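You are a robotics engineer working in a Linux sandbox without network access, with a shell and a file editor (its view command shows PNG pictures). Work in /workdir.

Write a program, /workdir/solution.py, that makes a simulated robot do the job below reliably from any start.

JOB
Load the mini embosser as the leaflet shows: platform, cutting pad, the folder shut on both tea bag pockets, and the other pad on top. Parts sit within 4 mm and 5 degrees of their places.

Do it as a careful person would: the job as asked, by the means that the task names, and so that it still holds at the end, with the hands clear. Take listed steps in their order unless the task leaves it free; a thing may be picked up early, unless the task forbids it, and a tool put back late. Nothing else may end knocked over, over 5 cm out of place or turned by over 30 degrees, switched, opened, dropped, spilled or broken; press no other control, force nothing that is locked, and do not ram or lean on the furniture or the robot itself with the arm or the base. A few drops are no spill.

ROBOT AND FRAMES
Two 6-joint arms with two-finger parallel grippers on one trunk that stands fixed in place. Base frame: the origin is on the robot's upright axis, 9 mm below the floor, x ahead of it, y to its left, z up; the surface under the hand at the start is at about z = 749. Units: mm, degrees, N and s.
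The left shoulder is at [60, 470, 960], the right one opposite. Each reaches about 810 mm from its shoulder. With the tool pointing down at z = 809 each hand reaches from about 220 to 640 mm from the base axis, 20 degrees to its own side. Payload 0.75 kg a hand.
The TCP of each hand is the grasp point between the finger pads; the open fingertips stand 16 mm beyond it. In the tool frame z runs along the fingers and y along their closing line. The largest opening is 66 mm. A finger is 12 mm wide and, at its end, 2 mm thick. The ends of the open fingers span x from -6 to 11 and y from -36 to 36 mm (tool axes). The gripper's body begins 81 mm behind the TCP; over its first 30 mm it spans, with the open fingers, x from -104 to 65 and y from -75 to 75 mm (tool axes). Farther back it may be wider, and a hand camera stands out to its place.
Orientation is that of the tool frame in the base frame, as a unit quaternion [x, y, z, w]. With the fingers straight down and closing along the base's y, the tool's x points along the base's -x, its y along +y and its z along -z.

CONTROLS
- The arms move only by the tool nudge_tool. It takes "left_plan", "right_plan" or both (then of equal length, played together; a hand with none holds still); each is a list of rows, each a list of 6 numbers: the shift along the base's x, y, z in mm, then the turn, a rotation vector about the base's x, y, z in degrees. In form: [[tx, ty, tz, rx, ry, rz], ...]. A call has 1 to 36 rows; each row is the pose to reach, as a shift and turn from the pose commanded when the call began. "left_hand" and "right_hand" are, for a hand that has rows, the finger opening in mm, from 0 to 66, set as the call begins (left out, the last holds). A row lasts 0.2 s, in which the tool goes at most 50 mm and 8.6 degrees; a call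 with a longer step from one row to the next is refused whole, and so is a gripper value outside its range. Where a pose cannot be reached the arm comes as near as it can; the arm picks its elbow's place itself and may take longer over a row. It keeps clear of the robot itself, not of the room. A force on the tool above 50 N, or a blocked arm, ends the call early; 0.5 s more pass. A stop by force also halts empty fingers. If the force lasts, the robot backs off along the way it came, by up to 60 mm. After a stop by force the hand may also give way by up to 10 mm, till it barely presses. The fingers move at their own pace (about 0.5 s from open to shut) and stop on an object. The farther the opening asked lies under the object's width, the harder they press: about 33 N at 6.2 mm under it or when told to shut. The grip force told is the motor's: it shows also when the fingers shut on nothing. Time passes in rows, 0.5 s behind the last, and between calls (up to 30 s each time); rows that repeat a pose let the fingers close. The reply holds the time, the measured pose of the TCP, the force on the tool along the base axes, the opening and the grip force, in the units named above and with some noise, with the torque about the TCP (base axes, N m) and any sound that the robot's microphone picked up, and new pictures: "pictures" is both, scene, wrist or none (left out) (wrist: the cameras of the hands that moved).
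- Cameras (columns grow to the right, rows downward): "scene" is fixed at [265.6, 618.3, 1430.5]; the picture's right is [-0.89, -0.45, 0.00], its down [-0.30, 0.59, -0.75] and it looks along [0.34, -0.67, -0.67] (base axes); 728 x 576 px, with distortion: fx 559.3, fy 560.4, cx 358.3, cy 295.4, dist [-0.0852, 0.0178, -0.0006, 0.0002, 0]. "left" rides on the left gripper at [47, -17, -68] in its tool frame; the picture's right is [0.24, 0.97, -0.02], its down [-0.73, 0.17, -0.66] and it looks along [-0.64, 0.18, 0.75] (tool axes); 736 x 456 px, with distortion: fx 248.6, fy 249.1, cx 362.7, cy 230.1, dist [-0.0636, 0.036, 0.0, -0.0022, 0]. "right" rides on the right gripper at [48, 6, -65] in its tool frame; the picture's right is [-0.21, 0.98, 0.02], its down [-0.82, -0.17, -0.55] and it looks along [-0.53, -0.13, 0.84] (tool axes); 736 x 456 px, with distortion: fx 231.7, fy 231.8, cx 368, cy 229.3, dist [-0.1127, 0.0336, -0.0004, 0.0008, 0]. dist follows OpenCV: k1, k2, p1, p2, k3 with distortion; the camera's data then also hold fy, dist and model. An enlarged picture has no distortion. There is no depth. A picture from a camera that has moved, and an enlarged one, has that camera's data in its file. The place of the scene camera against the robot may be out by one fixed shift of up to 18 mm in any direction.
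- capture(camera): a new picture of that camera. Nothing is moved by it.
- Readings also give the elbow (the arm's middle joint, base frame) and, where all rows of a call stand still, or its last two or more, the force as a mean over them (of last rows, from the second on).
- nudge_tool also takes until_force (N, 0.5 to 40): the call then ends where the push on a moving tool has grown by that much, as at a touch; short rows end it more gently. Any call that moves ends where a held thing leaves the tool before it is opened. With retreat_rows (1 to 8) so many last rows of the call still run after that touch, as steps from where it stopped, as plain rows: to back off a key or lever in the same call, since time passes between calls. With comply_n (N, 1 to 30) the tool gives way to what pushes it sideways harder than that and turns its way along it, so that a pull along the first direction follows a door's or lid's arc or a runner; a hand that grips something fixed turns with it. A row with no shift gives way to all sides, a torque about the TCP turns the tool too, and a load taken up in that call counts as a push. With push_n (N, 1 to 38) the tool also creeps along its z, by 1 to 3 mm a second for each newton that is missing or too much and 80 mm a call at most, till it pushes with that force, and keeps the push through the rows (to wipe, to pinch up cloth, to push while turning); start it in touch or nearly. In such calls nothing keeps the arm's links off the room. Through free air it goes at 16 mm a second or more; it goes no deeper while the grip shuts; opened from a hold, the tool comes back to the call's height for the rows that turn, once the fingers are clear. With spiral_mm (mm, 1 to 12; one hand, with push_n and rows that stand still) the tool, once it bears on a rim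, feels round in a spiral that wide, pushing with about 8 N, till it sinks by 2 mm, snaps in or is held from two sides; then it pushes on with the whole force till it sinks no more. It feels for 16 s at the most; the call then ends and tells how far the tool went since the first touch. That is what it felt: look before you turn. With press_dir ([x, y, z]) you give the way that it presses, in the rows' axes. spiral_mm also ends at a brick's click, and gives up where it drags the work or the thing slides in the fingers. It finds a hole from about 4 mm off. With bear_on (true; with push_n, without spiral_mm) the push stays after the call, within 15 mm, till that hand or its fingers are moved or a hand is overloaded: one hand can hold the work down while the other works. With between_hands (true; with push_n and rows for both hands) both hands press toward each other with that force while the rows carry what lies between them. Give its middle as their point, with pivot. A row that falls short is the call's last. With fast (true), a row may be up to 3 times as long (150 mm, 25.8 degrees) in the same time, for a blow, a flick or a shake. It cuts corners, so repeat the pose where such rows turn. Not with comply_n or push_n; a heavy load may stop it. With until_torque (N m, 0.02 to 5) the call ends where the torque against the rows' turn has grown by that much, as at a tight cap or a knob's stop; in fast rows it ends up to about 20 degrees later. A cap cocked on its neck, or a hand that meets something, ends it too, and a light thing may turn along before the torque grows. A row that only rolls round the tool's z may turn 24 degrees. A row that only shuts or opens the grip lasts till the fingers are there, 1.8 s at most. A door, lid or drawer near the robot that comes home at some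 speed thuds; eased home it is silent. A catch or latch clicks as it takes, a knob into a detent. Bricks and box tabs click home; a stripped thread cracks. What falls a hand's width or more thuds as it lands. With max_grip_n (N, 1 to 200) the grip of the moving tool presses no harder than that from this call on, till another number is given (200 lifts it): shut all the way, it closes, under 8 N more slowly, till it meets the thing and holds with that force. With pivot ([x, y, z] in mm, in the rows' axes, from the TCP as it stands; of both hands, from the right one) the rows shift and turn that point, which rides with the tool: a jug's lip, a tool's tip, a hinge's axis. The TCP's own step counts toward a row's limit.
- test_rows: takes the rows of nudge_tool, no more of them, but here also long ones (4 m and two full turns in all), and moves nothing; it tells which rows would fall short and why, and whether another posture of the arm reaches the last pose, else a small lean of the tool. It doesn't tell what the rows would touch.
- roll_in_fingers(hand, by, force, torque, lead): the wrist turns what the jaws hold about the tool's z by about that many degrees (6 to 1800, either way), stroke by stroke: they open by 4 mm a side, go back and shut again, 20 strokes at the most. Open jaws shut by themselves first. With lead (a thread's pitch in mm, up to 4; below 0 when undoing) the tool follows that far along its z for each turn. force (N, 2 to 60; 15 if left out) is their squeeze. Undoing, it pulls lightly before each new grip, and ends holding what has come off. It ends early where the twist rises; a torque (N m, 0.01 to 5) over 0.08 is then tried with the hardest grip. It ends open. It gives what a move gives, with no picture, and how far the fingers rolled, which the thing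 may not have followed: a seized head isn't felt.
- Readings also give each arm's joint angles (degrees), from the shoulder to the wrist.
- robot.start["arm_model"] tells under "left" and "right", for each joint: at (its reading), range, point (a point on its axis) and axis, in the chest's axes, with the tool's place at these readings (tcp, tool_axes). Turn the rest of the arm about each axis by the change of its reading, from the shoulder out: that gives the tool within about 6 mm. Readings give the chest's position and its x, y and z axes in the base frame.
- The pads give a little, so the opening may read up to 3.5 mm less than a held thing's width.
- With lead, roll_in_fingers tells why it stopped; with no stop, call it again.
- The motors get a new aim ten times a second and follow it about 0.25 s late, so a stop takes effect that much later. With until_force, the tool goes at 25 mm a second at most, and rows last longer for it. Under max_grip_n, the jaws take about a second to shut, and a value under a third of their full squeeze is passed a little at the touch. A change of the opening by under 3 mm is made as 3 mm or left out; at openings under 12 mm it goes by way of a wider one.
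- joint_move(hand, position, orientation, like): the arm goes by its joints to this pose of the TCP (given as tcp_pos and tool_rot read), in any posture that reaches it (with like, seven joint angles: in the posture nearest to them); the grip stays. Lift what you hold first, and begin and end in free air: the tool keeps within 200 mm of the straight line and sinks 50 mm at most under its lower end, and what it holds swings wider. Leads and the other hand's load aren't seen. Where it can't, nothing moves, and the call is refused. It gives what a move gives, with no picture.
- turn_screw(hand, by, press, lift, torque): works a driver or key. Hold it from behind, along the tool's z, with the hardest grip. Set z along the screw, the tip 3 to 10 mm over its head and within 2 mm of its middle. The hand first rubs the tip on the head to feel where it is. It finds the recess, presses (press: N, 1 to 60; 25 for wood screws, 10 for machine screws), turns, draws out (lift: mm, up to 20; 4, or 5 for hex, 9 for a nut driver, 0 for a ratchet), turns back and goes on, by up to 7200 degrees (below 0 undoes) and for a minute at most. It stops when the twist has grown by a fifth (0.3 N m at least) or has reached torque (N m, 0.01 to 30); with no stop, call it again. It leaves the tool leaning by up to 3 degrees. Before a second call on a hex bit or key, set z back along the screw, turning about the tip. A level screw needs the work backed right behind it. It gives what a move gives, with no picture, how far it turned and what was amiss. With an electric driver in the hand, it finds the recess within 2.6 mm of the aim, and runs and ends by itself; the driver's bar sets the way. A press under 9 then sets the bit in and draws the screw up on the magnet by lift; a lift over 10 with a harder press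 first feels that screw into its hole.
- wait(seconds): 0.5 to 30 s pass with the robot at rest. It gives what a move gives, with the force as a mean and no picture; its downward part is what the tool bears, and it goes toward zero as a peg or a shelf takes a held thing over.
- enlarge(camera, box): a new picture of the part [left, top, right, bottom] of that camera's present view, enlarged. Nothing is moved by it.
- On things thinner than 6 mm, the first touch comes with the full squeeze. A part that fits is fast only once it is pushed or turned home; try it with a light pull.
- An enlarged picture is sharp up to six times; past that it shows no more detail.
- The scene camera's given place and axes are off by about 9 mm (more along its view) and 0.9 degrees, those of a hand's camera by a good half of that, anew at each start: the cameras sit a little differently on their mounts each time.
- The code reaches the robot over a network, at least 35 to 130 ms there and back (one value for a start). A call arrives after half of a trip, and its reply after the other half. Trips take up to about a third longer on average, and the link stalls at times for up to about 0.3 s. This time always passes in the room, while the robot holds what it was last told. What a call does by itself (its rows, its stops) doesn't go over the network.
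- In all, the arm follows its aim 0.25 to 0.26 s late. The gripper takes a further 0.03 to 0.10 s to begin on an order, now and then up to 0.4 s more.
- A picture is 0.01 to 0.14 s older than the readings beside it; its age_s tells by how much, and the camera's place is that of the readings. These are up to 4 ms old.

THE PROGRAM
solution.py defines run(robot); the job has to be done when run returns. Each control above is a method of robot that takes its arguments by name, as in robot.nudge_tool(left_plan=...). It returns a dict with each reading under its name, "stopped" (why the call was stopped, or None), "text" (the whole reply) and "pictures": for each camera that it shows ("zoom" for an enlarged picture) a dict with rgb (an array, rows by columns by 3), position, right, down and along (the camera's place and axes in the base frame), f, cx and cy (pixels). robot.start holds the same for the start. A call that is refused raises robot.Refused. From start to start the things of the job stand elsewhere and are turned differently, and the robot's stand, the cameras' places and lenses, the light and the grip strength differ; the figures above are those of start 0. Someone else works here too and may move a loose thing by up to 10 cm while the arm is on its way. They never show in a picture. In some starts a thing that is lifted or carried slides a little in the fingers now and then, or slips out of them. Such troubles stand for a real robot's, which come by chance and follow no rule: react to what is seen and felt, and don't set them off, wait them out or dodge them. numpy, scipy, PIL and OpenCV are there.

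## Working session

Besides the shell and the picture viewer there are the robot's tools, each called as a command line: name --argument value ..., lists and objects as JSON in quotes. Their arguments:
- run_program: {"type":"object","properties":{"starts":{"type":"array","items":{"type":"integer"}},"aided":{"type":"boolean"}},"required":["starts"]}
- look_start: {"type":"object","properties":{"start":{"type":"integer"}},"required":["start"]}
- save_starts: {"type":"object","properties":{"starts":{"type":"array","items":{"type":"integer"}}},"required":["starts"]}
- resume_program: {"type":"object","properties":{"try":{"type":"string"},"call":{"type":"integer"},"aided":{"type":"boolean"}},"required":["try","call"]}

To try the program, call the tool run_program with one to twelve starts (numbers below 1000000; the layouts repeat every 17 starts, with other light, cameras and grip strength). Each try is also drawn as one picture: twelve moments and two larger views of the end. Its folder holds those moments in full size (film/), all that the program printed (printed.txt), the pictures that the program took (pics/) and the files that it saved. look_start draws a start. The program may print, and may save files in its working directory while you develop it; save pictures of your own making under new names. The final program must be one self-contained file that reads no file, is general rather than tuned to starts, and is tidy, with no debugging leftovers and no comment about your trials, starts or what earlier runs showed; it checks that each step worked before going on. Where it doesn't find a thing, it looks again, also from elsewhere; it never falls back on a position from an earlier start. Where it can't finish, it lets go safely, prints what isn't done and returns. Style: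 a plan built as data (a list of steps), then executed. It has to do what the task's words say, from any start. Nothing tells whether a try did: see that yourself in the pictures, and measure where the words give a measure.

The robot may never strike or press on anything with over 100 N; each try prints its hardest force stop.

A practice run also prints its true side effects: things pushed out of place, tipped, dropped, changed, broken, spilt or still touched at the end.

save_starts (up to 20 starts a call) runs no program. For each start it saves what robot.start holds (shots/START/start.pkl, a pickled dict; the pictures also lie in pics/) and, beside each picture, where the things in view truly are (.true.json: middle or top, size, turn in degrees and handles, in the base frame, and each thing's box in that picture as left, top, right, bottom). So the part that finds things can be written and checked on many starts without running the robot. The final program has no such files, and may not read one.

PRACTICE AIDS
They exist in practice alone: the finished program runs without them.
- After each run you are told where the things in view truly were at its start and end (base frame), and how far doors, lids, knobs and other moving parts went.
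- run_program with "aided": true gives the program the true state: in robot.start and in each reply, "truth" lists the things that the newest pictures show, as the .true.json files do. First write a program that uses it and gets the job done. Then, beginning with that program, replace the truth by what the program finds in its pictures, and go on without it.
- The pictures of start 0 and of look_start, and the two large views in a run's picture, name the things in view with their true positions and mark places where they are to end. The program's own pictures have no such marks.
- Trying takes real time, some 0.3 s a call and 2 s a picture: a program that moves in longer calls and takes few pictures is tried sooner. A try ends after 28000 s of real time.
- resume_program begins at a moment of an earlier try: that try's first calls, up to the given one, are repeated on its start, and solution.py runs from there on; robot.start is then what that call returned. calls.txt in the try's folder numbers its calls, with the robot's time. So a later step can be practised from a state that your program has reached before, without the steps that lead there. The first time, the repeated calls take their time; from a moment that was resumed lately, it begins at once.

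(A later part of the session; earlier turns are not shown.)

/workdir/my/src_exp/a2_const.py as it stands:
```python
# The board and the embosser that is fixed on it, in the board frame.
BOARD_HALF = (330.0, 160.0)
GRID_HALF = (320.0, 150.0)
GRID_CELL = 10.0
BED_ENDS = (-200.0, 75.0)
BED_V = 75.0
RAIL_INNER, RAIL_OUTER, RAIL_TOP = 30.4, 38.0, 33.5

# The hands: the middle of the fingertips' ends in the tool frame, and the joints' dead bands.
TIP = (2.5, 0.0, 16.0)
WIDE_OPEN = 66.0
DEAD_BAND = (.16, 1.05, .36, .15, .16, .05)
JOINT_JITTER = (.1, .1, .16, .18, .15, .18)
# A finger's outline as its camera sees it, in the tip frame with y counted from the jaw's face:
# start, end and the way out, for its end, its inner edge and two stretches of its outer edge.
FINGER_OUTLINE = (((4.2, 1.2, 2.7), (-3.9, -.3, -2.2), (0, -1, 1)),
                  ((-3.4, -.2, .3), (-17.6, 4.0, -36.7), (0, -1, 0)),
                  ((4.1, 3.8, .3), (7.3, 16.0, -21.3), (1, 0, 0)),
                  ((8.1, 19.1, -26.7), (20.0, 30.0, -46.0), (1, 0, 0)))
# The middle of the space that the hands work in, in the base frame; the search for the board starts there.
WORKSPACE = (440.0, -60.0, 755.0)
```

```bash
cd /workdir && cat src/l_plan.py src/i_bench.py src/a_head.py src/a2_const.py
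```

```text
# ---------------------------------------------------------------- the plan

FLAP_FOOT = 1.4     # by how much the upright flap draws the base's outline toward itself


def see_part(bench, step, before, after):
    """An opaque part's pose if it lies level on the stack."""
    kind, place = step.kind, step.place
    guesses = [place, *Chart([after], place[:3, 3], (90, 60)).candidates(kind, 3)]
    fits = [fit_part([after], kind, guess, (4, 4, .2, 0, 0, 4, 0), (9, 5, 3), faint=kind.green) for guess in guesses]
    for frame, score in sorted(fits, key=lambda fit: -fit[1]):
        distinct = score > .6 if kind.green else score > .4 and end_contrast([after], kind, frame) > .2
        frame = identify([after], kind, frame) if distinct else None
        if frame is not None and all(norm(between(frame, other)[:2]) > 20 for other in bench.laid[kind]):
            return frame
    return None


def see_layer(bench, step, before, after):
    return new_layer(before, after, step.kind, step.place)


def see_open_folder(bench, step, before, after):
    """The base's pose if it lies on the stack; the flap has to stand and veil what is behind it."""
    folder = new_layer(before, after, FOLDER, step.place) if bench.flap_up else None
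    if folder is not None and change(before, after, flap_pose(folder, 90) @ pose((0, 3, 0)), 62, 25) < .07:
        raise Trouble("the folder's flap does not stand open")
    return None if folder is None else shifted(folder, v=-FLAP_FOOT)


def see_shut_folder(bench, step, before, after):
    """The flap's pose if it lies on the pockets, which show where the folder has got to."""
    shift, green = veiled_pockets(after, POCKETS_PLACE, bench.laid[POCKET])
    bench.flap_up = green > .35
    for kind in (FOLDER, POCKET):
        bench.laid[kind] = [shift @ frame for frame in bench.laid[kind]]
    middle = np.mean([frame[:2, 3] for frame in bench.laid[FOLDER] + bench.laid[POCKET]], 0)
    return None if bench.flap_up else flat(*middle, step.place[2, 3], yaw_of(bench.laid[FOLDER][0]))


def see_stack(bench, step, before, after):
    """The upper pad's pose, against the look from before it was laid."""
    return new_layer(bench.looks[-2], after, step.kind, step.place)


class Step(NamedTuple):
    what: str
    kind: Kind
    place: np.ndarray       # of the part's top, in the embosser's frame
    act: Callable
    check: Callable         # gives the part's pose on the stack, or None
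    mend: Callable          # takes it from there to its place
    leeway: tuple = (2.3, 2.3, 3.4)     # along and across in mm, and in degrees
    rolls: tuple = FROM_ABOVE      # from how far toward the robot the check may look


PLATFORM_PLACE = flat(STACK_U, BED_V, 43.7)
FOLDER_PLACE = flat(STACK_U, BED_V + .7, 48.7)
POCKETS_PLACE = flat(STACK_U, BED_V, 49.7)
TOP_PLACE = flat(STACK_U, BED_V, 55.7)
PLAN = [
    Step("the platform on the embosser's bed", PLATFORM, PLATFORM_PLACE, lay, see_part, lay),
    Step("a cutting pad on the platform", PAD, flat(STACK_U, BED_V, 46.7), lay, see_layer, lay, (2.5, 3.5, 3.4)),
    Step("the open folder on the pad", FOLDER, FOLDER_PLACE, lay_folder, see_open_folder, slide, (2.8, 3.5, 3.4), (20, 26, 32)),
    Step("the inner pocket in the folder", POCKET, shifted(POCKETS_PLACE, -31.4), lay, see_part, slide),
    Step("the outer pocket in the folder", POCKET, shifted(POCKETS_PLACE, 31.4), lay, see_part, slide),
    Step("the folder shut", FLAP, flat(STACK_U, BED_V, 52.7), shut_flap, see_shut_folder, slide, (2.8, 5, 3.4)),
    Step("the other pad on top", PAD, TOP_PLACE, lay, see_layer, lay, (2.8, 5, 3.4)),
    Step("the stack squared up", PAD, TOP_PLACE, square_up, see_stack, lay, (3.2, 3.2, 4)),
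]


def carry_out(bench, step):
    """Works at one step till a look at the stack shows it done."""
    before, lying = bench.inspect(step.rolls), None
    bench.looks.append(before)
    if step.kind is POCKET:
        halfway = moved(FOLDER_PLACE, between(FOLDER_PLACE, bench.laid[FOLDER][0]) / 2)
        step = step._replace(place=halfway @ inv(FOLDER_PLACE) @ step.place)
    for attempt in range(8):
        on_board = step._replace(place=bench.bed @ step.place)
        try:
            if lying is None:
                step.act(bench, on_board)
            else:
                step.mend(bench, on_board, bench.bed @ lying)
        except Trouble as trouble:
            print(f"{step.what}: {trouble}")
            bench.let_go(step.kind)
            bench.inspect(upset=True)
        lying = step.check(bench, step, before, bench.inspect(step.rolls))
        if lying is not None:
            off = between(step.place, lying)[[0, 1, 5]] / step.leeway
            if max(norm(off[:2]), abs(off[2])) < 1 + .05 * attempt:
                bench.note_laid(step.kind, lying)
                return
    raise Trouble("it did not work in several attempts")


def run(robot):
    bench, steps = Bench(robot), list(PLAN)
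    try:
        bench.survey()
        while steps:
            carry_out(bench, steps[0])
            steps.pop(0)
    except Trouble as trouble:
        print(f"Stopped, as {trouble}. Not done: {'; '.join(step.what for step in steps)}.")
    bench.park(bench.right)

# ---------------------------------------------------------------- looking round the board

FROM_ABOVE = (0, 12, 24, 36)        # by how much a look may come from the robot's side, the best first


class Bench:
    """Both arms, what is in their way, and where the loose parts were last seen."""

    # Where each hand looks from at first, as (u, v, z, yaw, lean, roll), the postures well apart.
    ROUNDS = {"left": ((-235, -100, 130, 180, 30, 0), (-260, -60, 100, 140, 15, 0), (-235, -100, 110, 90, 10, 0),
                       (-235, -110, 100, 10, 0, 0), (-235, -100, 90, 190, 30, 15), (-235, -115, 70, 180, 35, 0)),
              "right": ((220, -50, 130, 0, 30, 0), (240, 100, 120, 0, 30, 15), (180, 20, 110, 90, 0, 0),
                        (50, 50, 130, -10, 45, 15), (-60, -100, 100, 0, 40, 10), (40, -100, 80, 0, 35, 0),
                        (220, -60, 70, 0, 42, 0))}

    def __init__(self, robot):
        self.left, self.right = Arm(robot, "left"), Arm(robot, "right")
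        self.loose = defaultdict(list)      # for each kind, the poses of those that still lie about
        self.laid = defaultdict(list)       # and of those on the stack
        self.stands = []        # where parts lay raised on sticks, with their kinds
        self.bed = np.eye(4)    # the embosser's frame: the board's, shifted along with the embosser
        self.looks = []         # at the stack, one before each step
        self.flap_up = False
        self.holder = None      # while a part is held: the arm, where it may let go, and its least opening

    def note_laid(self, kind, frame):
        self.laid[kind].append(frame)
        del self.loose[kind][:1]

    def floor_under(self, kind, frame, tip):
        """How low the fingers may go beside a part."""
        fingers = carry(tip, [(0, side * WIDE_OPEN / 2, 0) for side in (-1, -.6, .6, 1)]) * (1, 1, 0)
        if inside(fingers, EMBOSSER[0], 8).any():
            return max(frame[2, 3] - kind.thickness + .3, RAIL_TOP + 1)
        return -.5

    def let_go(self, kind):
        """After a mishap: puts back what a hand may still hold, opens the hands and draws them back."""
        if self.holder is not None:
            (arm, put_back, least), self.holder = self.holder, None
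            self.loose[kind].insert(0, arm.tip)
            if arm.opening > least:
                with suppress(Trouble):
                    arm.swing(shifted(put_back, z=15), arm.tip[2, 3] + 10)
                    arm.move(put_back, step=8)
        for arm in (self.right, self.left):
            with suppress(Trouble):
                arm.jaws(min(arm.opening + 12, WIDE_OPEN))
                arm.draw_back(*((0, 0, 15) - 25 * arm.tip[:3, 2]))
        self.park(self.left)

    def obstacles(self):
        top = max((frame[2, 3] for frames in self.laid.values() for frame in frames), default=0)
        boxes = [*EMBOSSER, LEAFLET, ((-400, -400, -50), (500, 400, 8)),
                 ((STACK_U - 73, BED_V - 29, 0), (STACK_U + 73, BED_V + 29, top))]
        if self.flap_up:
            boxes.append(((STACK_U - 68, BED_V + 25, 0), (STACK_U + 68, BED_V + 34, top + 59)))
        return boxes

    def highest(self, start, end, radius):
        """The top of the highest thing on the board within that radius of a straight way."""
        way = np.linspace(start[:2, 3], end[:2, 3], 20)
        return max(high[2] for low, high in self.obstacles()
                   if (low, high) != LEAFLET and norm(way - way.clip(low[:2], high[:2])).min() < radius)

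    def fits(self, arm, tip):
        """Whether the arm can take a pose with its hand touching nothing."""
        hand = carry(tip, HAND)
        return (not any(inside(hand, box, 5).any() for box in self.obstacles())
                and not inside(carry(inv(arm.model.base), hand), STAND, 3).any() and arm.posture(tip) is not None)

    @staticmethod
    def grazes_embosser(tip, opening):
        back = np.add(FINGER_BACK, (0, opening / 2, 0))
        fingers = carry(tip, np.vstack([back, back * (1, -1, 1)])).clip((-np.inf, -np.inf, 1))
        return any(inside(fingers, box).any() for box in EMBOSSER)

    def follow_board(self, view):
        """Makes up for the loose board having been shifted, as a view of it shows."""
        found = find_camera(view, view.frame, (15, 3))
        shift = np.eye(4) if found is None else levelled(found[0] @ inv(view.frame), 0)
        if norm(shift[:2, 3]) > 2 or abs(yaw_of(shift)) > .6:
            view.frame = shift @ view.frame
            for arm in (self.left, self.right):
                arm.model.shift_board(shift)

    def travel(self, arm, goal, **options):
        """Takes an empty hand to a pose, high over whatever stands on its way."""
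        here = arm.tip
        if norm(between(here, goal)[:2]) < 40 and norm(between(here, goal)[3:]) < 25 and not self.near_embosser(goal):
            return arm.move(goal, **options)
        floor = 125 if self.near_embosser(here) or self.near_embosser(goal) else 65
        if here[2, 3] < floor - 15:
            arm.draw_back(0, -10, floor - 10 - here[2, 3])
        return arm.swing(goal, floor, **options)

    @staticmethod
    def near_embosser(frame):
        return frame[1, 3] > -10 and -260 < frame[0, 3] < 135

    def look_at(self, arm, point, farther=0.0, rolls=FROM_ABOVE):
        """A view of a point between the open fingers, from above or by one of these angles toward the robot."""
        yaw, side = (0, 1) if arm is self.right else (180, -1)
        askew = max(0, side * np.degrees(unit(arm.model.mount[:3, 3])[1]))
        for roll, lean in product(rolls, (42, 30, 15, 0)):
            axes = tip_pose((0, 0, 0), yaw, lean, side * (roll + askew))[:3, :3]
            upward = unit(axes @ arm.model.mount[:3, 3])
            height = max(55, .48 * arm.focal - 95) + farther
            if self.near_embosser(pose(point)):
                height = max(height, (122 - point[2]) / upward[2])
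            goal = pose(point + upward * height, axes)
            if self.fits(arm, goal):
                return self.travel(arm, goal, grip=WIDE_OPEN, look=True)
        raise Trouble(f"the {arm.side} hand cannot look at {np.round(point)}")

    def inspect(self, rolls=FROM_ABOVE, upset=False):
        """A view of the stack in the embosser's frame; it also tells where board and embosser stand now."""
        view = self.look_at(self.right, (STACK_U, BED_V, 50.0), rolls=rolls)
        if upset or not view.located:
            self.follow_board(view)
        if rolls == FROM_ABOVE:
            seen = see_bed(view, self.bed)
            if seen is None:
                seen = see_bed(self.look_at(self.right, np.array(COVER_LIP), 30), self.bed)
            if seen is None:
                raise Trouble("the embosser is not to be seen")
            self.bed = seen
        view.frame = inv(self.bed) @ view.frame
        return view

    def go_round(self, arm):
        """Views of one hand's side of the board; the first round also calibrates the arm."""
        stops = [tip_pose(stop[:3], *stop[3:]) for stop in self.ROUNDS[arm.side]]
        toward_middle = -np.sign(stops[0][0, 3])
        for along, across in ((60, 60), (120, 40), (40, 0), (-20, 90), (60, 130), (140, 110)):
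            first = shifted(stops[0], toward_middle * along, across, 25)
            if not arm.model.sightings and arm.posture(first) is not None:
                arm.swing(first, 150, grip=WIDE_OPEN, look=True)
        if not arm.model.sightings:
            raise Trouble(f"the {arm.side} hand's camera does not find the board")
        views = [arm.swing(stop, 125, grip=WIDE_OPEN, look=True) for stop in stops if arm.posture(stop) is not None]
        arm.model.add_fingers(views)
        return views

    def survey(self):
        """Looks over the whole board and notes where the loose parts lie."""
        self.park(self.right)
        views = self.go_round(self.left)
        self.park(self.left)
        self.loose[FOLDER] = self.lying(views, FOLDER, (-170, -20), (200, 180))
        views = self.go_round(self.right)
        for kind in (PLATFORM, PAD, POCKET):
            self.loose[kind] = self.lying(views, kind, (110, 0), (280, 200))
        self.stands += [(kind, frame) for kind, frames in self.loose.items() for frame in frames
                        if frame[2, 3] > kind.thickness + 5]

    def park(self, arm):
        if arm.model.sightings:
            self.travel(arm, tip_pose((-340, -70, 180), 160, 10) if arm is self.left else tip_pose((170, -70, 170), 0, 25))

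    def lying(self, views, kind, middle, half, levels=()):
        """The parts of a kind that show in a region, but for those already laid."""
        frames = []
        for level in sorted({kind.thickness, max(kind.thickness, 12), *levels}):
            frames += [frame for frame in search(views, kind, (*middle, level), half, 4)
                       if all(norm(between(frame, other)[:2]) > 20 for other in frames + self.laid[kind])]
        return frames

    def find(self, arm, kind):
        """Goes and looks for a loose part, first where one was last seen; gives its pose and the views."""
        for again in (False, True):
            if again:
                self.survey()
            while self.loose[kind]:
                last, views = self.loose[kind][0], []
                point = np.r_[last[:2, 3], min(last[2, 3], 25)]
                levels = (30, 45) if self.near_embosser(last) else ()
                for aside, farther, half in ((0, 0, 110), (45, 20, 150), (-20, 70, 190)):
                    views.append(self.look_at(arm, point + (aside, 0, 0), farther))
                    frames = self.lying(views, kind, point[:2], (half, half), levels)
                    if frames:
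                        self.loose[kind][0] = min(frames, key=lambda frame: norm(frame[:2, 3] - point[:2]))
                        return self.loose[kind][0], views
                self.loose[kind].pop(0)
        raise Trouble(f"no {kind.name} is to be seen")

"""Loads the mini embosser: platform, pad, open folder, two pockets, flap shut, top pad.

Lengths are in mm and angles in degrees. Poses are 4 x 4 matrices. The board frame has its
origin in the middle of the project board's top, u (x) along the embosser toward its infeed
end, v (y) away from the robot and z up. The hand cameras find their own pose in that frame
from the board's printed grid, which makes up for the arms' loose readings.
"""
from collections import defaultdict
from contextlib import suppress
from itertools import product
from typing import Callable, NamedTuple

import cv2
import numpy as np
from scipy.spatial.transform import Rotation

# The board and the plan of the embosser on it, in the board frame.
BOARD_HALF = (330.0, 160.0)
GRID_HALF = (320.0, 150.0)
GRID_CELL = 10.0
BED_ENDS = (-200.0, 75.0)
BED_V = 75.0
STACK_U = 15.0
RAIL_INNER, RAIL_OUTER, RAIL_TOP = 30.4, 38.0, 33.5
COVER_LIP = (-62.7, BED_V, 62.0)
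# The embosser's bed, housing and crank as boxes, each by its lowest and its highest corner.
EMBOSSER = (((-200, 37, 0), (75, 113, 33.5)), ((-115, 25, 0), (-55, 125, 98)), ((-130, -25, 50), (-72, 25, 80)))
LEAFLET = ((-330, 215, 0), (290, 400, 260))
STAND = ((-300, -600, 0), (175, 600, 833))      # the robot's own, in the base frame

# The hands: the middle of the fingertips' ends in the tool frame, and the joints' dead bands.
TIP = (2.5, 0.0, 16.0)
HEEL = (-5.6, 0.0, .15)     # in the tip frame: the fingers' lowest corner while the hand leans
WIDE_OPEN = 66.0
DEAD_BAND = (.16, 1.05, .36, .15, .16, .05)
JOINT_JITTER = (.1, .1, .16, .18, .15, .18)
# What stands out farthest from the hand, in the tip frame: a bracket, the camera, the jaws' rail.
HAND = [(x, side * y, z) for x, y, z in ((-104, 25, -116), (-60, 25, -97), (65, 35, -70), (0, 75, -97)) for side in (-1, 1)]
# How a finger widens from its end, with y counted from the jaw's face.
FINGER_BACK = ((0, 4, 0), (-8, 16, -21), (7, 16, -21), (-15, 30, -46), (20, 30, -46))
# A finger's outline as its camera sees it, in the tip frame with y counted from the jaw's face:
# start, end and the way out, for its end, its inner edge and two stretches of its outer edge.
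FINGER_OUTLINE = (((4.2, 1.2, 2.7), (-3.9, -.3, -2.2), (0, -1, 1)),
                  ((-3.4, -.2, .3), (-17.6, 4.0, -36.7), (0, -1, 0)),
                  ((4.1, 3.8, .3), (7.3, 16.0, -21.3), (1, 0, 0)),
                  ((8.1, 19.1, -26.7), (20.0, 30.0, -46.0), (1, 0, 0)))
# The middle of the space that the hands work in, in the base frame; the search for the board starts there.
WORKSPACE = (440.0, -60.0, 755.0)
```

```bash
cd /workdir && cat src/k_folder.py src/g_arm.py
```

```text
# ---------------------------------------------------------------- the folder

# The right hand's pose when it pinches the flap, seen from the hinge with y along the flap.
FLAP_PINCH = turned((-90, 0, 0)) @ tip_pose((30, 2, 36), 0, 47)
PINCHED = .45          # the least opening that the jaws read with half of the folder between them
PINCH_SLIP = 5.0        # how far the base slides out of the fingers as they turn it into their line
# The hinge's way (y, z, x) as the folder is laid. The rail bends the hanging base back; then the base's free edge
# comes down on top of the pad, whose edge it would otherwise push along.
HINGE_WAY = ((-21, 25, 8), (-30, 48, 6), (-14, 56, 4), (8, 50, 3), (18, 46, 2), (26, 41, 1), (30, 33, 0), (29, 14, 0))


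def check_pinch(arm):
    if not PINCHED < arm.opening < 3:
        raise Trouble(f"the {arm.side} hand does not hold the folder")


def scoop(bench, folder, views):
    """Pinches the base's left end with the left hand and lifts it; gives the tip's pose in the folder's frame."""
    arm, opening = bench.left, 24
    end, yaw = (1, -30) if abs(yaw_of(folder)) > 90 else (-1, 160)

    def at(inward, up, lean=56):
        axes = (levelled(folder) @ tip_pose((0, 0, 0), yaw, lean) @ flat(0, 0, 0, 90))[:3, :3]
        point = carry(folder, (end * (FOLDER.length / 2 - inward), 11, 0)) + (0, 0, up)
        return pose(point - axes[:, 1] * opening / 2, axes)

    views.append(bench.travel(arm, at(-10, 45), grip=opening, look=True))
    folder = seen_again(views, FOLDER, folder)
    arm.move(at(-10, 2))
    arm.settle(at(-10, 2), (3, 2, 2))
    arm.move(at(-10, -10), step=5)
    arm.settle(at(-10, -10), (3, 2, 1), tries=4)
    arm.move(at(9, -10), step=4)
    arm.jaws(0)
    bench.holder = arm, at(15, 2, 65), PINCHED
    x, y, _ = carry(inv(levelled(folder)), arm.tip[:3, 3])
    arm.move(at(15, 35, 65), at(20, 75, 65), step=8, look=True)
    check_pinch(arm)
    return tip_pose((x + end * PINCH_SLIP, y, -1), yaw, 90) @ flat(0, 0, 0, 90)


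def hand_over(bench, held):
    """Passes the folder from the left hand, which has its base, to the right, which takes its flap."""
    left, right = bench.left, bench.right
    if held[0, 3] < 0:
        offers = [pose((u, -115, 65)) @ turned((0, 7, 0), (65, 0, 0)) for u in (-90, -60, -120)]
    else:
        offers = [pose((u, -80, 90)) @ turned((0, 0, -90), (0, -80, 0)) for u in (-110, -80, -140)]
    pinch, back = pose(HINGE) @ FLAP_PINCH, pose((0, 0, -55))
    offers = [offer for offer in offers if all(arm.posture(offer @ tip @ way) is not None
                                               for arm, tip in ((left, held), (right, pinch)) for way in (np.eye(4), back))]
    if not offers:
        raise Trouble("the hands cannot meet")
    goal = offers[0] @ held
    left.swing(goal, goal[2, 3] + 15, look=True)
    left.settle(goal, (3, 3, 3))
    check_pinch(left)
    goal = left.tip @ inv(held) @ pinch
    right.swing(goal @ back @ back, 130, grip=40)
    right.move(goal @ back, look=True)
    right.move(goal, step=15)
    right.settle(goal, (1.5, 1.5, 1.5))
    right.look()
    right.jaws(0)
    check_pinch(right)
    left.jaws(30)
    bench.holder = right, flap_hold(flat(-120, -70, 14), -20), PINCHED
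    left.draw_back(*left.tip[:3, :3] @ back[:3, 3])


def flap_hold(folder, roll, y=HINGE[1], z=HINGE[2], x=0.0, pinch=FLAP_PINCH):
    """The right tip's pose on the upright flap, with the hinge at that point of the folder's frame."""
    return folder @ pose((x, y, z), rot((90 + roll, 0, 0))) @ pinch


def measure_pinch(bench):
    """Shows the folder to the left hand's camera; gives the right tip's pose on the flap."""
    left, right = bench.left, bench.right
    shows = (flap_hold(flat(u, v, 80), roll) for roll, v, u in product((-45, -35), (-100, -120, -140), (-60, -40)))
    shown = first_of(show for show in shows if right.can_pass(shifted(show, z=45), show))
    left.draw_back(-70, 0, 40)
    if norm(between(right.tip, shown)[3:]) > 45:
        right.draw_back(50, 0, 150 - right.tip[2, 3])
        right.swing(shifted(shown, z=45))
    right.move(shown, look=True)
    views = []
    for roll in (30, 12):
        check_pinch(right)
        guess = right.tip @ inv(pose(HINGE) @ FLAP_PINCH)
        views.append(bench.look_at(left, guess[:3, 3], 30, (roll, roll - 10, roll - 20)))
        folder, score = fit_part(views, FOLDER, guess, (6, 6, 1, 3, 1, 5, 0), (22, 14, 8, 5, 3))
        if score > .65:
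            guess = guess @ levelled(inv(guess) @ folder, 0)
            break
    left.draw_back(-100, 20, 30)
    bench.park(left)
    return inv(guess @ pose(HINGE)) @ right.tip


def lay_folder(bench, step):
    """Lays the folder's base on the stack and leaves the flap upright, where the hinge's friction holds it."""
    arm, place = bench.right, step.place
    roll = next((roll for roll in (3, 6, 9, 12) if arm.posture(flap_hold(place, roll, 33, 25)) is not None), 16)
    bench.park(arm)
    hand_over(bench, scoop(bench, *bench.find(bench.left, FOLDER)))
    pinch = measure_pinch(bench)

    def at(*hinge):
        return flap_hold(place, roll, *hinge, pinch=pinch)

    arm.swing(at(-140, 50, 15))
    arm.move(at(-60, 25, 8), look=True)
    check_pinch(arm)
    arm.move(*(at(*hinge) for hinge in HINGE_WAY[:3]), step=8)
    arm.settle(at(*HINGE_WAY[2]), (3, 3, 1.5), tries=2)
    arm.move(*(at(*hinge) for hinge in HINGE_WAY[3:]), step=6, look=True)
    arm.settle(at(HINGE[1], 12), (2, 1.2, 2), tries=3)
    arm.move(at(HINGE[1], 4), step=4)
    arm.settle(at(HINGE[1], 4), (1.5, 1, .7), tries=3, spare=2)
    arm.look()
    check_pinch(arm)
    arm.jaws(16)
    bench.holder, bench.flap_up = None, True
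    if roll > 6:
        arm.move(pose(flap_hold(place, 0, HINGE[1] + 6, 5)[:3, 3], flap_hold(place, roll + 5)[:3, :3]), step=3)
    arm.move(shifted(arm.tip, 37, 0, 34), step=10, look=True)


def shut_flap(bench, step):
    """Leads the flap down with its top edge loose between the fingers."""
    arm, folder = bench.right, bench.bed @ bench.laid[FOLDER][0]

    def arc(lean, least_roll, most_roll):
        poses = []
        for angle, beyond, depth in ((90, 0, -22), (90, 0, 18), (75, 8, 18), (60, 8, 18), (45, 8, 18), (30, 8, 18),
                                     (20, 8, 12), (10, 8, 4), (6, 8, 0)):
            axes = tip_pose((0, 0, 0), 0, lean, np.clip(85 - angle, least_roll, most_roll))[:3, :3]
            edge = carry(flap_pose(np.eye(4), angle), (10, FLAP.width / 2, 0))
            poses.append(folder @ pose(edge + axes @ (0, beyond, depth) * (0, 1, 1), axes))
        return poses[:-1] + [shifted(poses[-1], v=-15)]

    arcs = (arc(lean, least, most) for most, least, lean in product((55, 45), (12, 20, 28), (40, 30, 48, 20)))
    above, astride, *down = first_of(arc for arc in arcs if arm.can_pass(*arc))
    bench.travel(arm, above, grip=44, look=True)
    arm.settle(above, (3, 2, 3))
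    arm.move(astride, step=8)
    for opening in (30, 22, 16):
        arm.jaws(opening)
    arm.move(*down, step=5, look=True)
    bench.flap_up = False
    arm.draw_back(10, -20, 40)


# ---------------------------------------------------------------- moving an arm

class Trouble(Exception):
    """A step did not go as planned."""


def first_of(ways):
    for way in ways:
        return way
    raise Trouble("it is out of the arm's reach")


def tip_pose(place, yaw=0.0, lean=0.0, roll=0.0):
    """Fingers down and closing along v, camera toward -u; lean takes the wrist toward +u, roll toward -v."""
    return pose(place, rot((0, 0, yaw)) @ rot((roll, 0, 0)) @ np.diag([-1.0, 1, -1]) @ rot((0, lean, 0)))


def line_of(start, end, step, turn):
    """Poses from one to the other, the first left out."""
    way = between(start, end)
    count = int(max(1, np.ceil(norm(way[:3]) / step), np.ceil(norm(way[3:]) / turn)))
    return [moved(start, way * (i + 1) / count) for i in range(count)]


class Arm:
    """One arm, steered by the true pose of its fingertips in the board frame."""

    def __init__(self, robot, side):
        self.robot, self.side = robot, side
        self.chain = Chain(robot.start, side)
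        self.read(robot.start)
        view = View(robot.start["pictures"][side])
        self.focal = view.focal[0]
        self.sight = unit(view.rays(np.mgrid[:view.rows:2, :view.cols:2][::-1].reshape(2, -1).T + .5)).astype(np.float32)
        self.sight = self.sight.reshape((view.rows + 1) // 2, -1, 3)
        self.model = Calibration(self.chain, flat(*WORKSPACE, -90), inv(self.tool @ pose(TIP)) @ view.told)
        self.command = self.joints + self.chain.sag(self.joints)
        self.heading = np.zeros(6)
        # For each joint: its steady lag, its dead band and its passing jitter, with their covariance.
        self.servo = np.c_[np.zeros(6), DEAD_BAND, np.zeros(6)]
        self.servo_doubt = np.array([np.diag([.4, .03 + .12 * band, jitter]) ** 2
                                     for band, jitter in zip(DEAD_BAND, JOINT_JITTER)])

    def read(self, reply):
        side = self.side
        self.tool = pose(reply[side + "_tcp_pos"], Rotation.from_quat(reply[side + "_tool_rot"]).as_matrix())
        self.joints = self.chain.solve(self.tool, np.array(reply[side + "_joint angles"], float)[self.chain.real])[0]
        self.opening = float(reply[side + "_opening"])
        self.squeeze = float(reply[side + "_grip_force"])

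    @property
    def tip(self):
        return self.model.tip(self.joints)

    def posture(self, goal):
        """The joints for a pose, with elbow up and wrist unflipped; None if it is out of easy reach."""
        tool = inv(self.model.base) @ goal
        shoulder = self.chain.points[1]
        hand = norm(self.chain.tool[:3, 3] - self.chain.points[4]) + TIP[2]
        reach = tool[:3, 3] - tool[:3, 2] * hand - shoulder
        if norm(reach) > 602:
            return None
        swing = np.degrees(np.arctan2(reach[1], reach[0]))
        seed = np.array([swing * self.chain.axes[0, 2], 35, 80, 0, 66, 0])
        first = self.model.tip(seed)
        first_axes = rot(np.degrees(np.cross(first[:3, 2], goal[:3, 2]))) @ first[:3, :3]
        spin = self.chain.links(seed)[2][5] @ self.chain.forward(seed)[:3, 2]
        seed[5] = spin * yaw_of(first_axes.T @ goal[:3, :3])
        joints, miss = seed, 0.0
        for via in line_of(self.model.tip(seed), goal, 100, 20):
            joints, miss = self.model.joints_for(via, joints)
        joints[5] = wrap(joints[5])
        return joints if miss < .1 and self.easy(joints, 1.5) else None

    def room(self, margin):
        """The joints' least and greatest angles, with neither elbow nor wrist stretched straight."""
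        low, high = (self.chain.limits + (margin, -margin)).T
        low[[2, 4]] = 20 + 5 * margin, 6 + 5 * margin
        return low, high

    def easy(self, joints, margin):
        return bool(inside(joints, self.room(margin)))

    def route(self, joints, goals, step=25.0, turn=6.0, margin=0.0):
        """The joints along straight lines through the poses, or None if the arm cannot follow them."""
        path, here = [], self.model.tip(joints)
        for goal in goals:
            for via in line_of(here, goal, step, turn):
                last, (joints, miss) = joints, self.model.joints_for(via, joints)
                if miss > 1 or not self.easy(joints, margin) or np.abs(joints - last).max() > 40:
                    return None
                path.append(joints)
            here = goal
        return path

    def can_pass(self, first, *others):
        joints = self.posture(first)
        return joints is not None and self.route(joints, others, margin=1.2) is not None

    def move(self, *goals, step=25.0, turn=6.0, grip=None, look=False):
        """Goes through the poses along straight lines; gives a picture from the end if asked to look."""
        path = self.route(self.joints, goals, step, turn)
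        if path is None:
            raise Trouble(f"the {self.side} arm cannot reach {np.round(goals[-1][:3, 3])}")
        return self.follow(path, grip, look)

    def press(self, goal):
        """A slow move in touch with something, which tells nothing about the joints' own lag."""
        servo = self.servo.copy()
        self.move(goal, step=2.5, turn=2)
        self.servo = servo

    def draw_back(self, *way):
        """Shifts the hand out of a tight spot; where it cannot go straight, it turns a little."""
        goal, path = shifted(self.tip, *way), [self.joints]
        for via in line_of(self.tip, goal, 15, 6):
            path.append(np.clip(self.model.joints_to(via[:3, 3], path[-1]), *self.room(.3)))
        self.follow(self.route(self.joints, [goal], 15) or path[1:], None, False)

    def swing(self, goal, floor=0.0, grip=None, look=False):
        """Goes to a pose by the joints, so that the wrist unwinds; the tips keep above `floor` on the way."""
        end = self.posture(goal)
        if end is None:
            raise Trouble(f"the {self.side} arm cannot reach {np.round(goal[:3, 3])}")
        start, origin = self.joints, self.tip[:3, 3]
        count = int(max(2, np.abs(end - start).max() / 6, norm(goal[:3, 3] - origin) / 25)) + 1
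        path = []
        for share in np.linspace(0, 1, count + 1)[1:]:
            joints = start + (end - start) * share
            place = origin + (goal[:3, 3] - origin) * share
            place[2] = max(place[2], min(floor, goal[2, 3] + 40 * count * (1 - share)))
            straight = self.model.joints_to(place, joints)
            path.append(straight if self.easy(straight, 0) else joints)
        return self.follow(path, grip, look)

    def follow(self, path, grip, look):
        """Plays joint angles, leading each joint by its dead band."""
        if np.abs(path[-1] - ([self.joints] + path)[-2]).max() > 1:
            before = ([self.joints] + path)[-2]
            path = path[:-1] + [before + (path[-1] - before) * share for share in (.55, .85, 1)]
        commands, heading, last = [], self.heading, self.joints
        for count, joints in enumerate(path):
            turned = np.where(np.abs(joints - last) > .04, np.sign(joints - last), heading)
            lead = self.servo[:, 0] + self.servo[:, 1] * turned + self.servo[:, 2] * .75 * .9 ** count
            if np.abs(turned - heading)[1] > .5:
                commands.append(last + self.chain.sag(last) + lead - .15 * self.servo[:, 1] * turned)
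            commands.append(joints + self.chain.sag(joints) + lead)
            heading, last = turned, np.where(np.abs(joints - last) > .04, joints, last)
        start = self.joints
        reply = self.send(commands, grip, look)
        self.learn(heading, start, len(path))
        return self.picture(reply) if look else None

    def send(self, commands, grip, look):
        side, reply, options = self.side, None, {}
        poses, here = [], self.chain.forward(self.command)
        for command in commands:
            poses += line_of(here, self.chain.forward(command), 45, 7)
            here = poses[-1]
        poses.append(here)
        if grip is not None:
            options[side + "_hand"] = float(np.clip(grip, 0, WIDE_OPEN))
        origin = self.chain.forward(self.command)
        while poses:
            rows = []
            while poses and len(rows) < 36 and (not rows or norm(np.array(rows[-1][3:])) < 100):
                here = poses.pop(0)
                rows.append(between(origin, here).tolist())
            if look and not poses:
                options["pictures"] = "wrist"
            reply = self.call(rows, **options)
            origin = here
            if reply["stopped"]:
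                raise Trouble(f"the {side} arm was stopped: {reply['stopped']}")
        self.command = commands[-1]
        return reply

    def learn(self, heading, start, rows):
        """Updates each joint's lag and dead band from where it came to rest."""
        lag = self.command - self.joints - self.chain.sag(self.joints)
        travel = self.joints - start
        fade = .75 * .9 ** (rows - 1)
        for j in range(6):
            decay = np.diag([1, 1, fade])
            state = decay @ self.servo[j]
            drift = min(.03 + .012 * np.abs(travel).max(), .3)
            doubt = decay @ self.servo_doubt[j] @ decay + np.diag(
                [drift ** 2, (.25 * drift * DEAD_BAND[j]) ** 2, JOINT_JITTER[j] ** 2 * (1 - fade ** 2)])
            slack = (lag[j] - state[0] - state[2]) / state[1]
            self.heading[j] = heading[j] if abs(travel[j]) > .05 or rows > 3 else np.clip(slack, -1, 1)
            if abs(self.heading[j]) == 1:
                row = np.array([1, self.heading[j], 1])
                gain = doubt @ row / (row @ doubt @ row + .04 ** 2)
                state = state + gain * (lag[j] - row @ state)
                doubt = doubt - np.outer(gain, row @ doubt)
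            state[1] = np.clip(state[1], .5 * DEAD_BAND[j], 1.6 * DEAD_BAND[j])
            self.servo[j], self.servo_doubt[j] = state, doubt

    def settle(self, goal, within=(1.0, .6, .7), tries=7, spare=0.0):
        """Corrects the pose till it is within these distances (along, across the jaws, up) of the goal.

        It may stay higher by `spare`, so that it does not bear on what it touches.
        """
        across = unit(goal[:3, 1] * (1, 1, 0))
        axes = np.array([np.cross(across, (0, 0, 1)), across, (0, 0, 1)])
        for attempt in range(tries + 1):
            aim = shifted(goal, z=np.clip(self.tip[2, 3] - goal[2, 3], 0, spare))
            miss = between(self.tip, aim)
            off = max((np.abs(axes @ miss[:3]) / within).max(), abs(miss[5]) / within[1], norm(miss[3:]) / (2 * within[1]))
            if off < 1 + .08 * attempt or attempt == tries:
                return
            self.move(aim, step=8)

    def jaws(self, opening):
        """Sets the fingers and waits for them."""
        self.call([[0.0] * 6] * 2, **{self.side + "_hand": float(opening)})

    def call(self, rows, **options):
        """One call of nudge_tool. After a stop, the robot takes the pose that it has got to as its command."""
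        try:
            reply = self.robot.nudge_tool(**{self.side + "_plan": rows}, **options)
        except self.robot.Refused as refusal:
            raise Trouble(f"a move of the {self.side} arm was refused: {refusal}") from refusal
        self.read(reply)
        if reply["stopped"]:
            self.command = self.joints + self.chain.sag(self.joints) + self.servo[:, 0]
            self.servo_doubt[:, 0, 0] += 1
            self.heading = np.zeros(6)
        return reply

    def look(self):
        return self.picture(self.robot.capture(camera=self.side))

    def picture(self, reply):
        """The hand camera's view with its pose in the board frame; each one also betters the calibration."""
        view = View(reply["pictures"][self.side])
        view.opening = self.opening
        view.clear = ~cv2.resize(self.finger_mask().astype(np.uint8), (view.cols, view.rows),
                                 interpolation=cv2.INTER_NEAREST).astype(bool)
        found = find_camera(view, self.model.camera(self.joints)[0], self.model.doubt(self.joints))
        if found is not None:
            self.model.add(self.joints, *found)
        view.located, view.joints = found is not None, self.joints
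        view.frame, view.tip = self.model.camera(self.joints)[0], self.tip
        return view

    def finger_mask(self):
        to_camera = inv(self.model.mount)
        margin = .012 if self.model.finger_sightings else .05
        mask = np.zeros(self.sight.shape[:2], bool)
        for side in (-1, 1):
            within = []
            for start, end, outward in FINGER_OUTLINE:
                start, end, out = carry(to_camera, (np.array([start, end, np.add(start, outward)])
                                                    + (0, self.opening / 2, 0)) * (1, side, 1))
                normal = unit(np.cross(start, end))
                within.append(self.sight @ (normal * np.sign(normal @ out)).astype(np.float32) < margin)
            mask |= within[0] & within[1] & (within[2] | within[3])
        return mask
```

```bash
cd /workdir && cat devrun.py devlog.py x2.py lq.sh fin.py ed.py
```

```text
# ---- development: log the steps against the truth (never part of the final program)
import builtins
def print(*a, **k):
    if 'file' in k: return builtins.print(*a, **k)
    say('PRINT', *a)
DEV['T'] = {}
def true_now(name, near=None):
    st = DEV['start'].get('truth')
    if not st: return ''
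    b = [t for t in st if 'board' in t['name']][0]; B = inv(flat(*b['centre'], b['yaw']))
    for c, n, r in DEV['replies'][::-1]:
        ts = [t for t in r.get('truth') or [] if name in t['name']]
        if ts:
            t = ts[0] if near is None else min(ts, key=lambda t: norm(carry(B, t['centre']) - near[:3, 3]))
            return f"TRUE{carry(B, t['centre']).round()} {wrap(t['yaw'] - b['yaw']) if 'yaw' in t else ''} t{t.get('tilt', '')} {t.get('now', '')}"
def tname(kind): return {'folder': 'embossing folder'}.get(kind.name, kind.name)
def fs(f): return None if f is None else f"{f[:3, 3].round(1)} {yaw_of(f):.1f} t{tilt_of(f):.0f}"
def wrapf(name, after):
    f = globals()[name]
    def g(*a, **k):
        r = f(*a, **k); after(r, *a); return r
    g.__name__ = name; globals()[name] = g
wrapf('take', lambda r, bench, kind, lying, *a: say('took', kind.name, fs(lying), true_now(tname(kind), lying), 'open', bench.right.opening, bench.right.squeeze, 'held', r[0][:3, 3]))
wrapf('in_hand', lambda r, arm, view, kind, held, seen: say(' hand', (r[:3, 3] - held[:3, 3]).round(1), 'droop 0', fs(view.tip @ inv(r)), true_now(tname(kind), view.tip)))
wrapf('scoop', lambda r, bench, folder, *a: say('scooped', fs(folder), '->', fs(bench.left.tip @ inv(r)), true_now('embossing folder')))
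wrapf('check_pinch', lambda r, arm: say(' pinch', arm.side, arm.opening, fs(arm.tip @ inv(pose(HINGE) @ FLAP_PINCH) @ pose((0, 56.3, -1))) if arm.side == 'right' else '', true_now('flap')))
wrapf('measure_pinch', lambda r, bench: say('measured', between(FLAP_PINCH, r).round(1), fs(bench.right.tip @ inv(r) @ pose((0, 28.5, -1))), true_now('flap')))
wrapf('slide', lambda r, *a: say('slid'))
for _n in ('see_part', 'see_layer', 'see_open_folder', 'see_shut_folder', 'see_stack'):
    wrapf(_n, lambda r, bench, step, b, a: say('CHECK', step.kind.name, fs(r), true_now(tname(step.kind), step.place), true_now('flap') if bench.flap_up else '', true_now('embossing folder') if step is PLAN[-1] else ''))
PLAN = [s._replace(**{k: globals()[getattr(s, k).__name__] for k in ('act', 'check', 'mend')}) for s in PLAN]
def save_bench(name, bench):
    checkpoint(name, bench.left, bench.right)
    pickle.dump({k: v for k, v in dict(loose={a.name: b for a, b in bench.loose.items()}, laid={a.name: b for a, b in bench.laid.items()}, stands=[(a.name, b) for a, b in bench.stands], flap_up=bench.flap_up).items()}, open(name + '.bench', 'wb'))
wrapf('carry_out', lambda r, bench, step: save_bench(f'step{sum(map(len, bench.laid.values()))}', bench))
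def load_bench(robot, name):
    bench = Bench.__new__(Bench); K = {k.name: k for k in (PLATFORM, PAD, FOLDER, FLAP, POCKET)}
    bench.left, bench.right = restore(robot, name + '.ckpt'); d = pickle.load(open(name + '.bench', 'rb'))
    bench.loose, bench.laid = (defaultdict(list, {K[a]: b for a, b in d[w].items()}) for w in ('loose', 'laid'))
    bench.stands = [(K[a], b) for a, b in d['stands']]; bench.flap_up = d['flap_up']; bench.holder = None; bench.bed = np.eye(4); bench.looks = []
    return bench
RESUME = None
def resumed(robot):
    bench = load_bench(robot, RESUME)
    for step in PLAN[int(RESUME[-1]):STOP]: carry_out(bench, step)
STOP = 8
_run = run
def run(robot):
    DEV['start'] = robot.start
    del PLAN[STOP:]
    dev_run(resumed if RESUME else _run, robot)


# ---- development logging (never part of the final program)
import pickle, traceback, time
np.set_printoptions(precision=2, suppress=True, linewidth=200)
DEV = {"views": [], "calls": 0, "log": open("dev.txt", "w"), "replies": []}
def say(*a):
    print(f"[{DEV['calls']}]", *a, file=DEV["log"], flush=True)
class Logged:
    def __init__(self, robot):
        self._r = robot; self.start = robot.start; self.Refused = robot.Refused
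    def __getattr__(self, name):
        f = getattr(self._r, name)
        def call(**k):
            DEV["calls"] += 1
            r = f(**k)
            DEV["last"] = r
            DEV["replies"].append((DEV["calls"], name, {a: b for a, b in r.items() if a not in ("pictures",)}))
            t = r.get("text", "")
            if r.get("stopped") or "sound" in t or "hear" in t: say("!!", r.get("stopped"), [l for l in t.splitlines() if "sound" in l or "hear" in l])
            return r
        return call
_picture = Arm.picture
def _logged_picture(self, reply):
    v = _picture(self, reply)
    p = reply["pictures"][self.side]
    v.call = DEV["calls"]
    DEV["views"].append(dict(call=DEV["calls"], side=self.side, pic={a: b for a, b in p.items() if a != "rgb"}, frame=v.frame, tip=v.tip,
        joints=v.joints, opening=v.opening, located=v.located, clear=np.packbits(v.clear), truth=reply.get("truth"),
        jpg=cv2.imencode(".png", np.asarray(p["rgb"])[..., :3])[1]))
    return v
Arm.picture = _logged_picture
def dev_run(body, robot):
    t = time.process_time()
    try: body(Logged(robot))
    except Exception:
        say(traceback.format_exc()); print(traceback.format_exc()[-400:])
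    finally:
        say("cpu", time.process_time() - t)
        pickle.dump(dict(views=DEV["views"], replies=DEV["replies"], start={a: b for a, b in robot.start.items() if a != "pictures"}), open("views.pkl", "wb"))

def checkpoint(name, *arms):
    out = []
    for a in arms:
        d = {k: v for k, v in vars(a).items() if k not in ("robot", "chain", "model")}
        out.append((d, vars(a.chain), {k: v for k, v in vars(a.model).items() if k != "chain"}))
    pickle.dump(out, open(name + ".ckpt", "wb")); say("checkpoint", name)
def restore(robot, path):
    arms = []
    for d, c, m in pickle.load(open(path, "rb")):
        a = Arm.__new__(Arm); vars(a).update(d); a.robot = robot
        a.chain = Chain.__new__(Chain); vars(a.chain).update(c)
        a.model = Calibration.__new__(Calibration); vars(a.model).update(m); a.model.chain = a.chain
        arms.append(a)
    return arms

def experiment(robot):
    bench = Bench(robot); arm = bench.right
    bench.go_round(arm); bench.park(arm)
    b = [t for t in robot.start['truth'] if 'board' in t['name']][0]; B = inv(flat(*b['centre'], b['yaw']))
    home = flat(220, 3, 13)
    def pad():
        t = max([t for t in DEV['last']['truth'] if 'pad' in t['name']], key=lambda t: carry(B, t['centre'])[1])
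        return flat(*(carry(B, t['centre']) + (0, 0, 1.5)), wrap(t['yaw'] - b['yaw'], 180)), t['tilt']
    for i in range(18):
        shut, depth, along = ((57.2, 7, 4), (56.2, 7, 4), (57.2, 10, 4))[i % 3]
        bench.look_at(arm, home[:3, 3]); lying, tilt = pad()
        held = grasp(GRIPS[PAD]._replace(depth=depth, along=along), 42); g = lying @ held
        g = shifted(g, z=max(0, -carry(g, HEEL)[2])); log = []
        def note(): log.append('%.1f/%.1f/%.0f' % (arm.opening, arm.squeeze, pad()[0][2, 3] - carry(arm.tip, HEEL)[2]))
        try:
            arm.move(shifted(g, z=14)); arm.settle(shifted(g, z=14), (2, 1, 2), tries=2); arm.move(g, step=5); arm.settle(g, (2, 1, .7), tries=3)
            arm.jaws(shut); note()
            arm.move(shifted(g, z=30), step=15); note()
            check_grip(arm, PAD)
            arm.move(flat(40, -30, 70) @ held, step=15); note()
            check_grip(arm, PAD)
            arm.move(shifted(home, z=30) @ held, shifted(home, z=3) @ held, step=15); note()
        except Trouble as t: log.append('FAIL')
        say(shut, depth, 't%d' % tilt, *log)
        arm.jaws(66); arm.draw_back(0, 0, 30)
def run(robot):
    DEV['start'] = robot.start; dev_run(experiment, robot)
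#!/bin/bash
# very compact log
./lg.sh $1 "${2:-.}" "pinch \|hand \[\|took\|scooped\|measured \[\|heard: thud\|CHECK [a-z]* None" | sed 's/CHECK //; s/ T\[[^]]* 7[6-9]\] t/ f/; s/stopped in row [0-9]* //; s/; the commanded.*//; s/ [45][0-9]\.[0-9]\]/]/; s/ [345][0-9]\]/]/g; s/PRINT [^:]*: /P /' | cut -c1-90 | tr '\n' '|' | sed 's/==/\n==/g'; echo
from dev import *
import re
# fin.py RUN : final true offsets (u v yaw) of all parts, from the last aided reply
from t_stack import states
for run in sorted(glob.glob(f'runs/{sys.argv[1]}_*')):
    s=states(run)
    for k in sys.argv[2] if len(sys.argv)>2 else '8':
        x=s.get(k,[]);x=[(t[0],t[1],t[2]-31.4*np.sign(t[2])*(t[1]=="pocket"),*t[3:]) for t in x];w=max([norm(np.array(t[2:4])) for t in x]+[0])
        print(run[9:],k,' '.join('%s(%.0f %.0f %.0f)'%(t[1][:3],*t[2:]) for t in x).replace('-0 ','0 ').replace('-0)','0)'),'worst %.1f'%w)
def sub(path, old, new, n=1):
    path = path if '/' in path or path.endswith('.py') else __import__('glob').glob(f'src/{path}*')[0]
    s=open(path).read(); assert s.count(old)>=1,(path,old); open(path,'w').write(s.replace(old,new) if n==0 else s.replace(old,new,n))
def fn(path, head, new):
    """replace the def/class starting with `head` (incl. indentation) up to next def at same or lower indentation"""
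    import re
    path = path if '/' in path or path.endswith('.py') else __import__('glob').glob(f'src/{path}*')[0]
    s=open(path).read(); i=s.index('\n'+head)+1; ind=len(head)-len(head.lstrip())
    m=re.compile(r'\n+(?= {0,%d}\S)|\n*\Z'%ind).search(s,i+len(head))
    open(path,'w').write(s[:i]+new.strip('\n')+s[m.start():])
```

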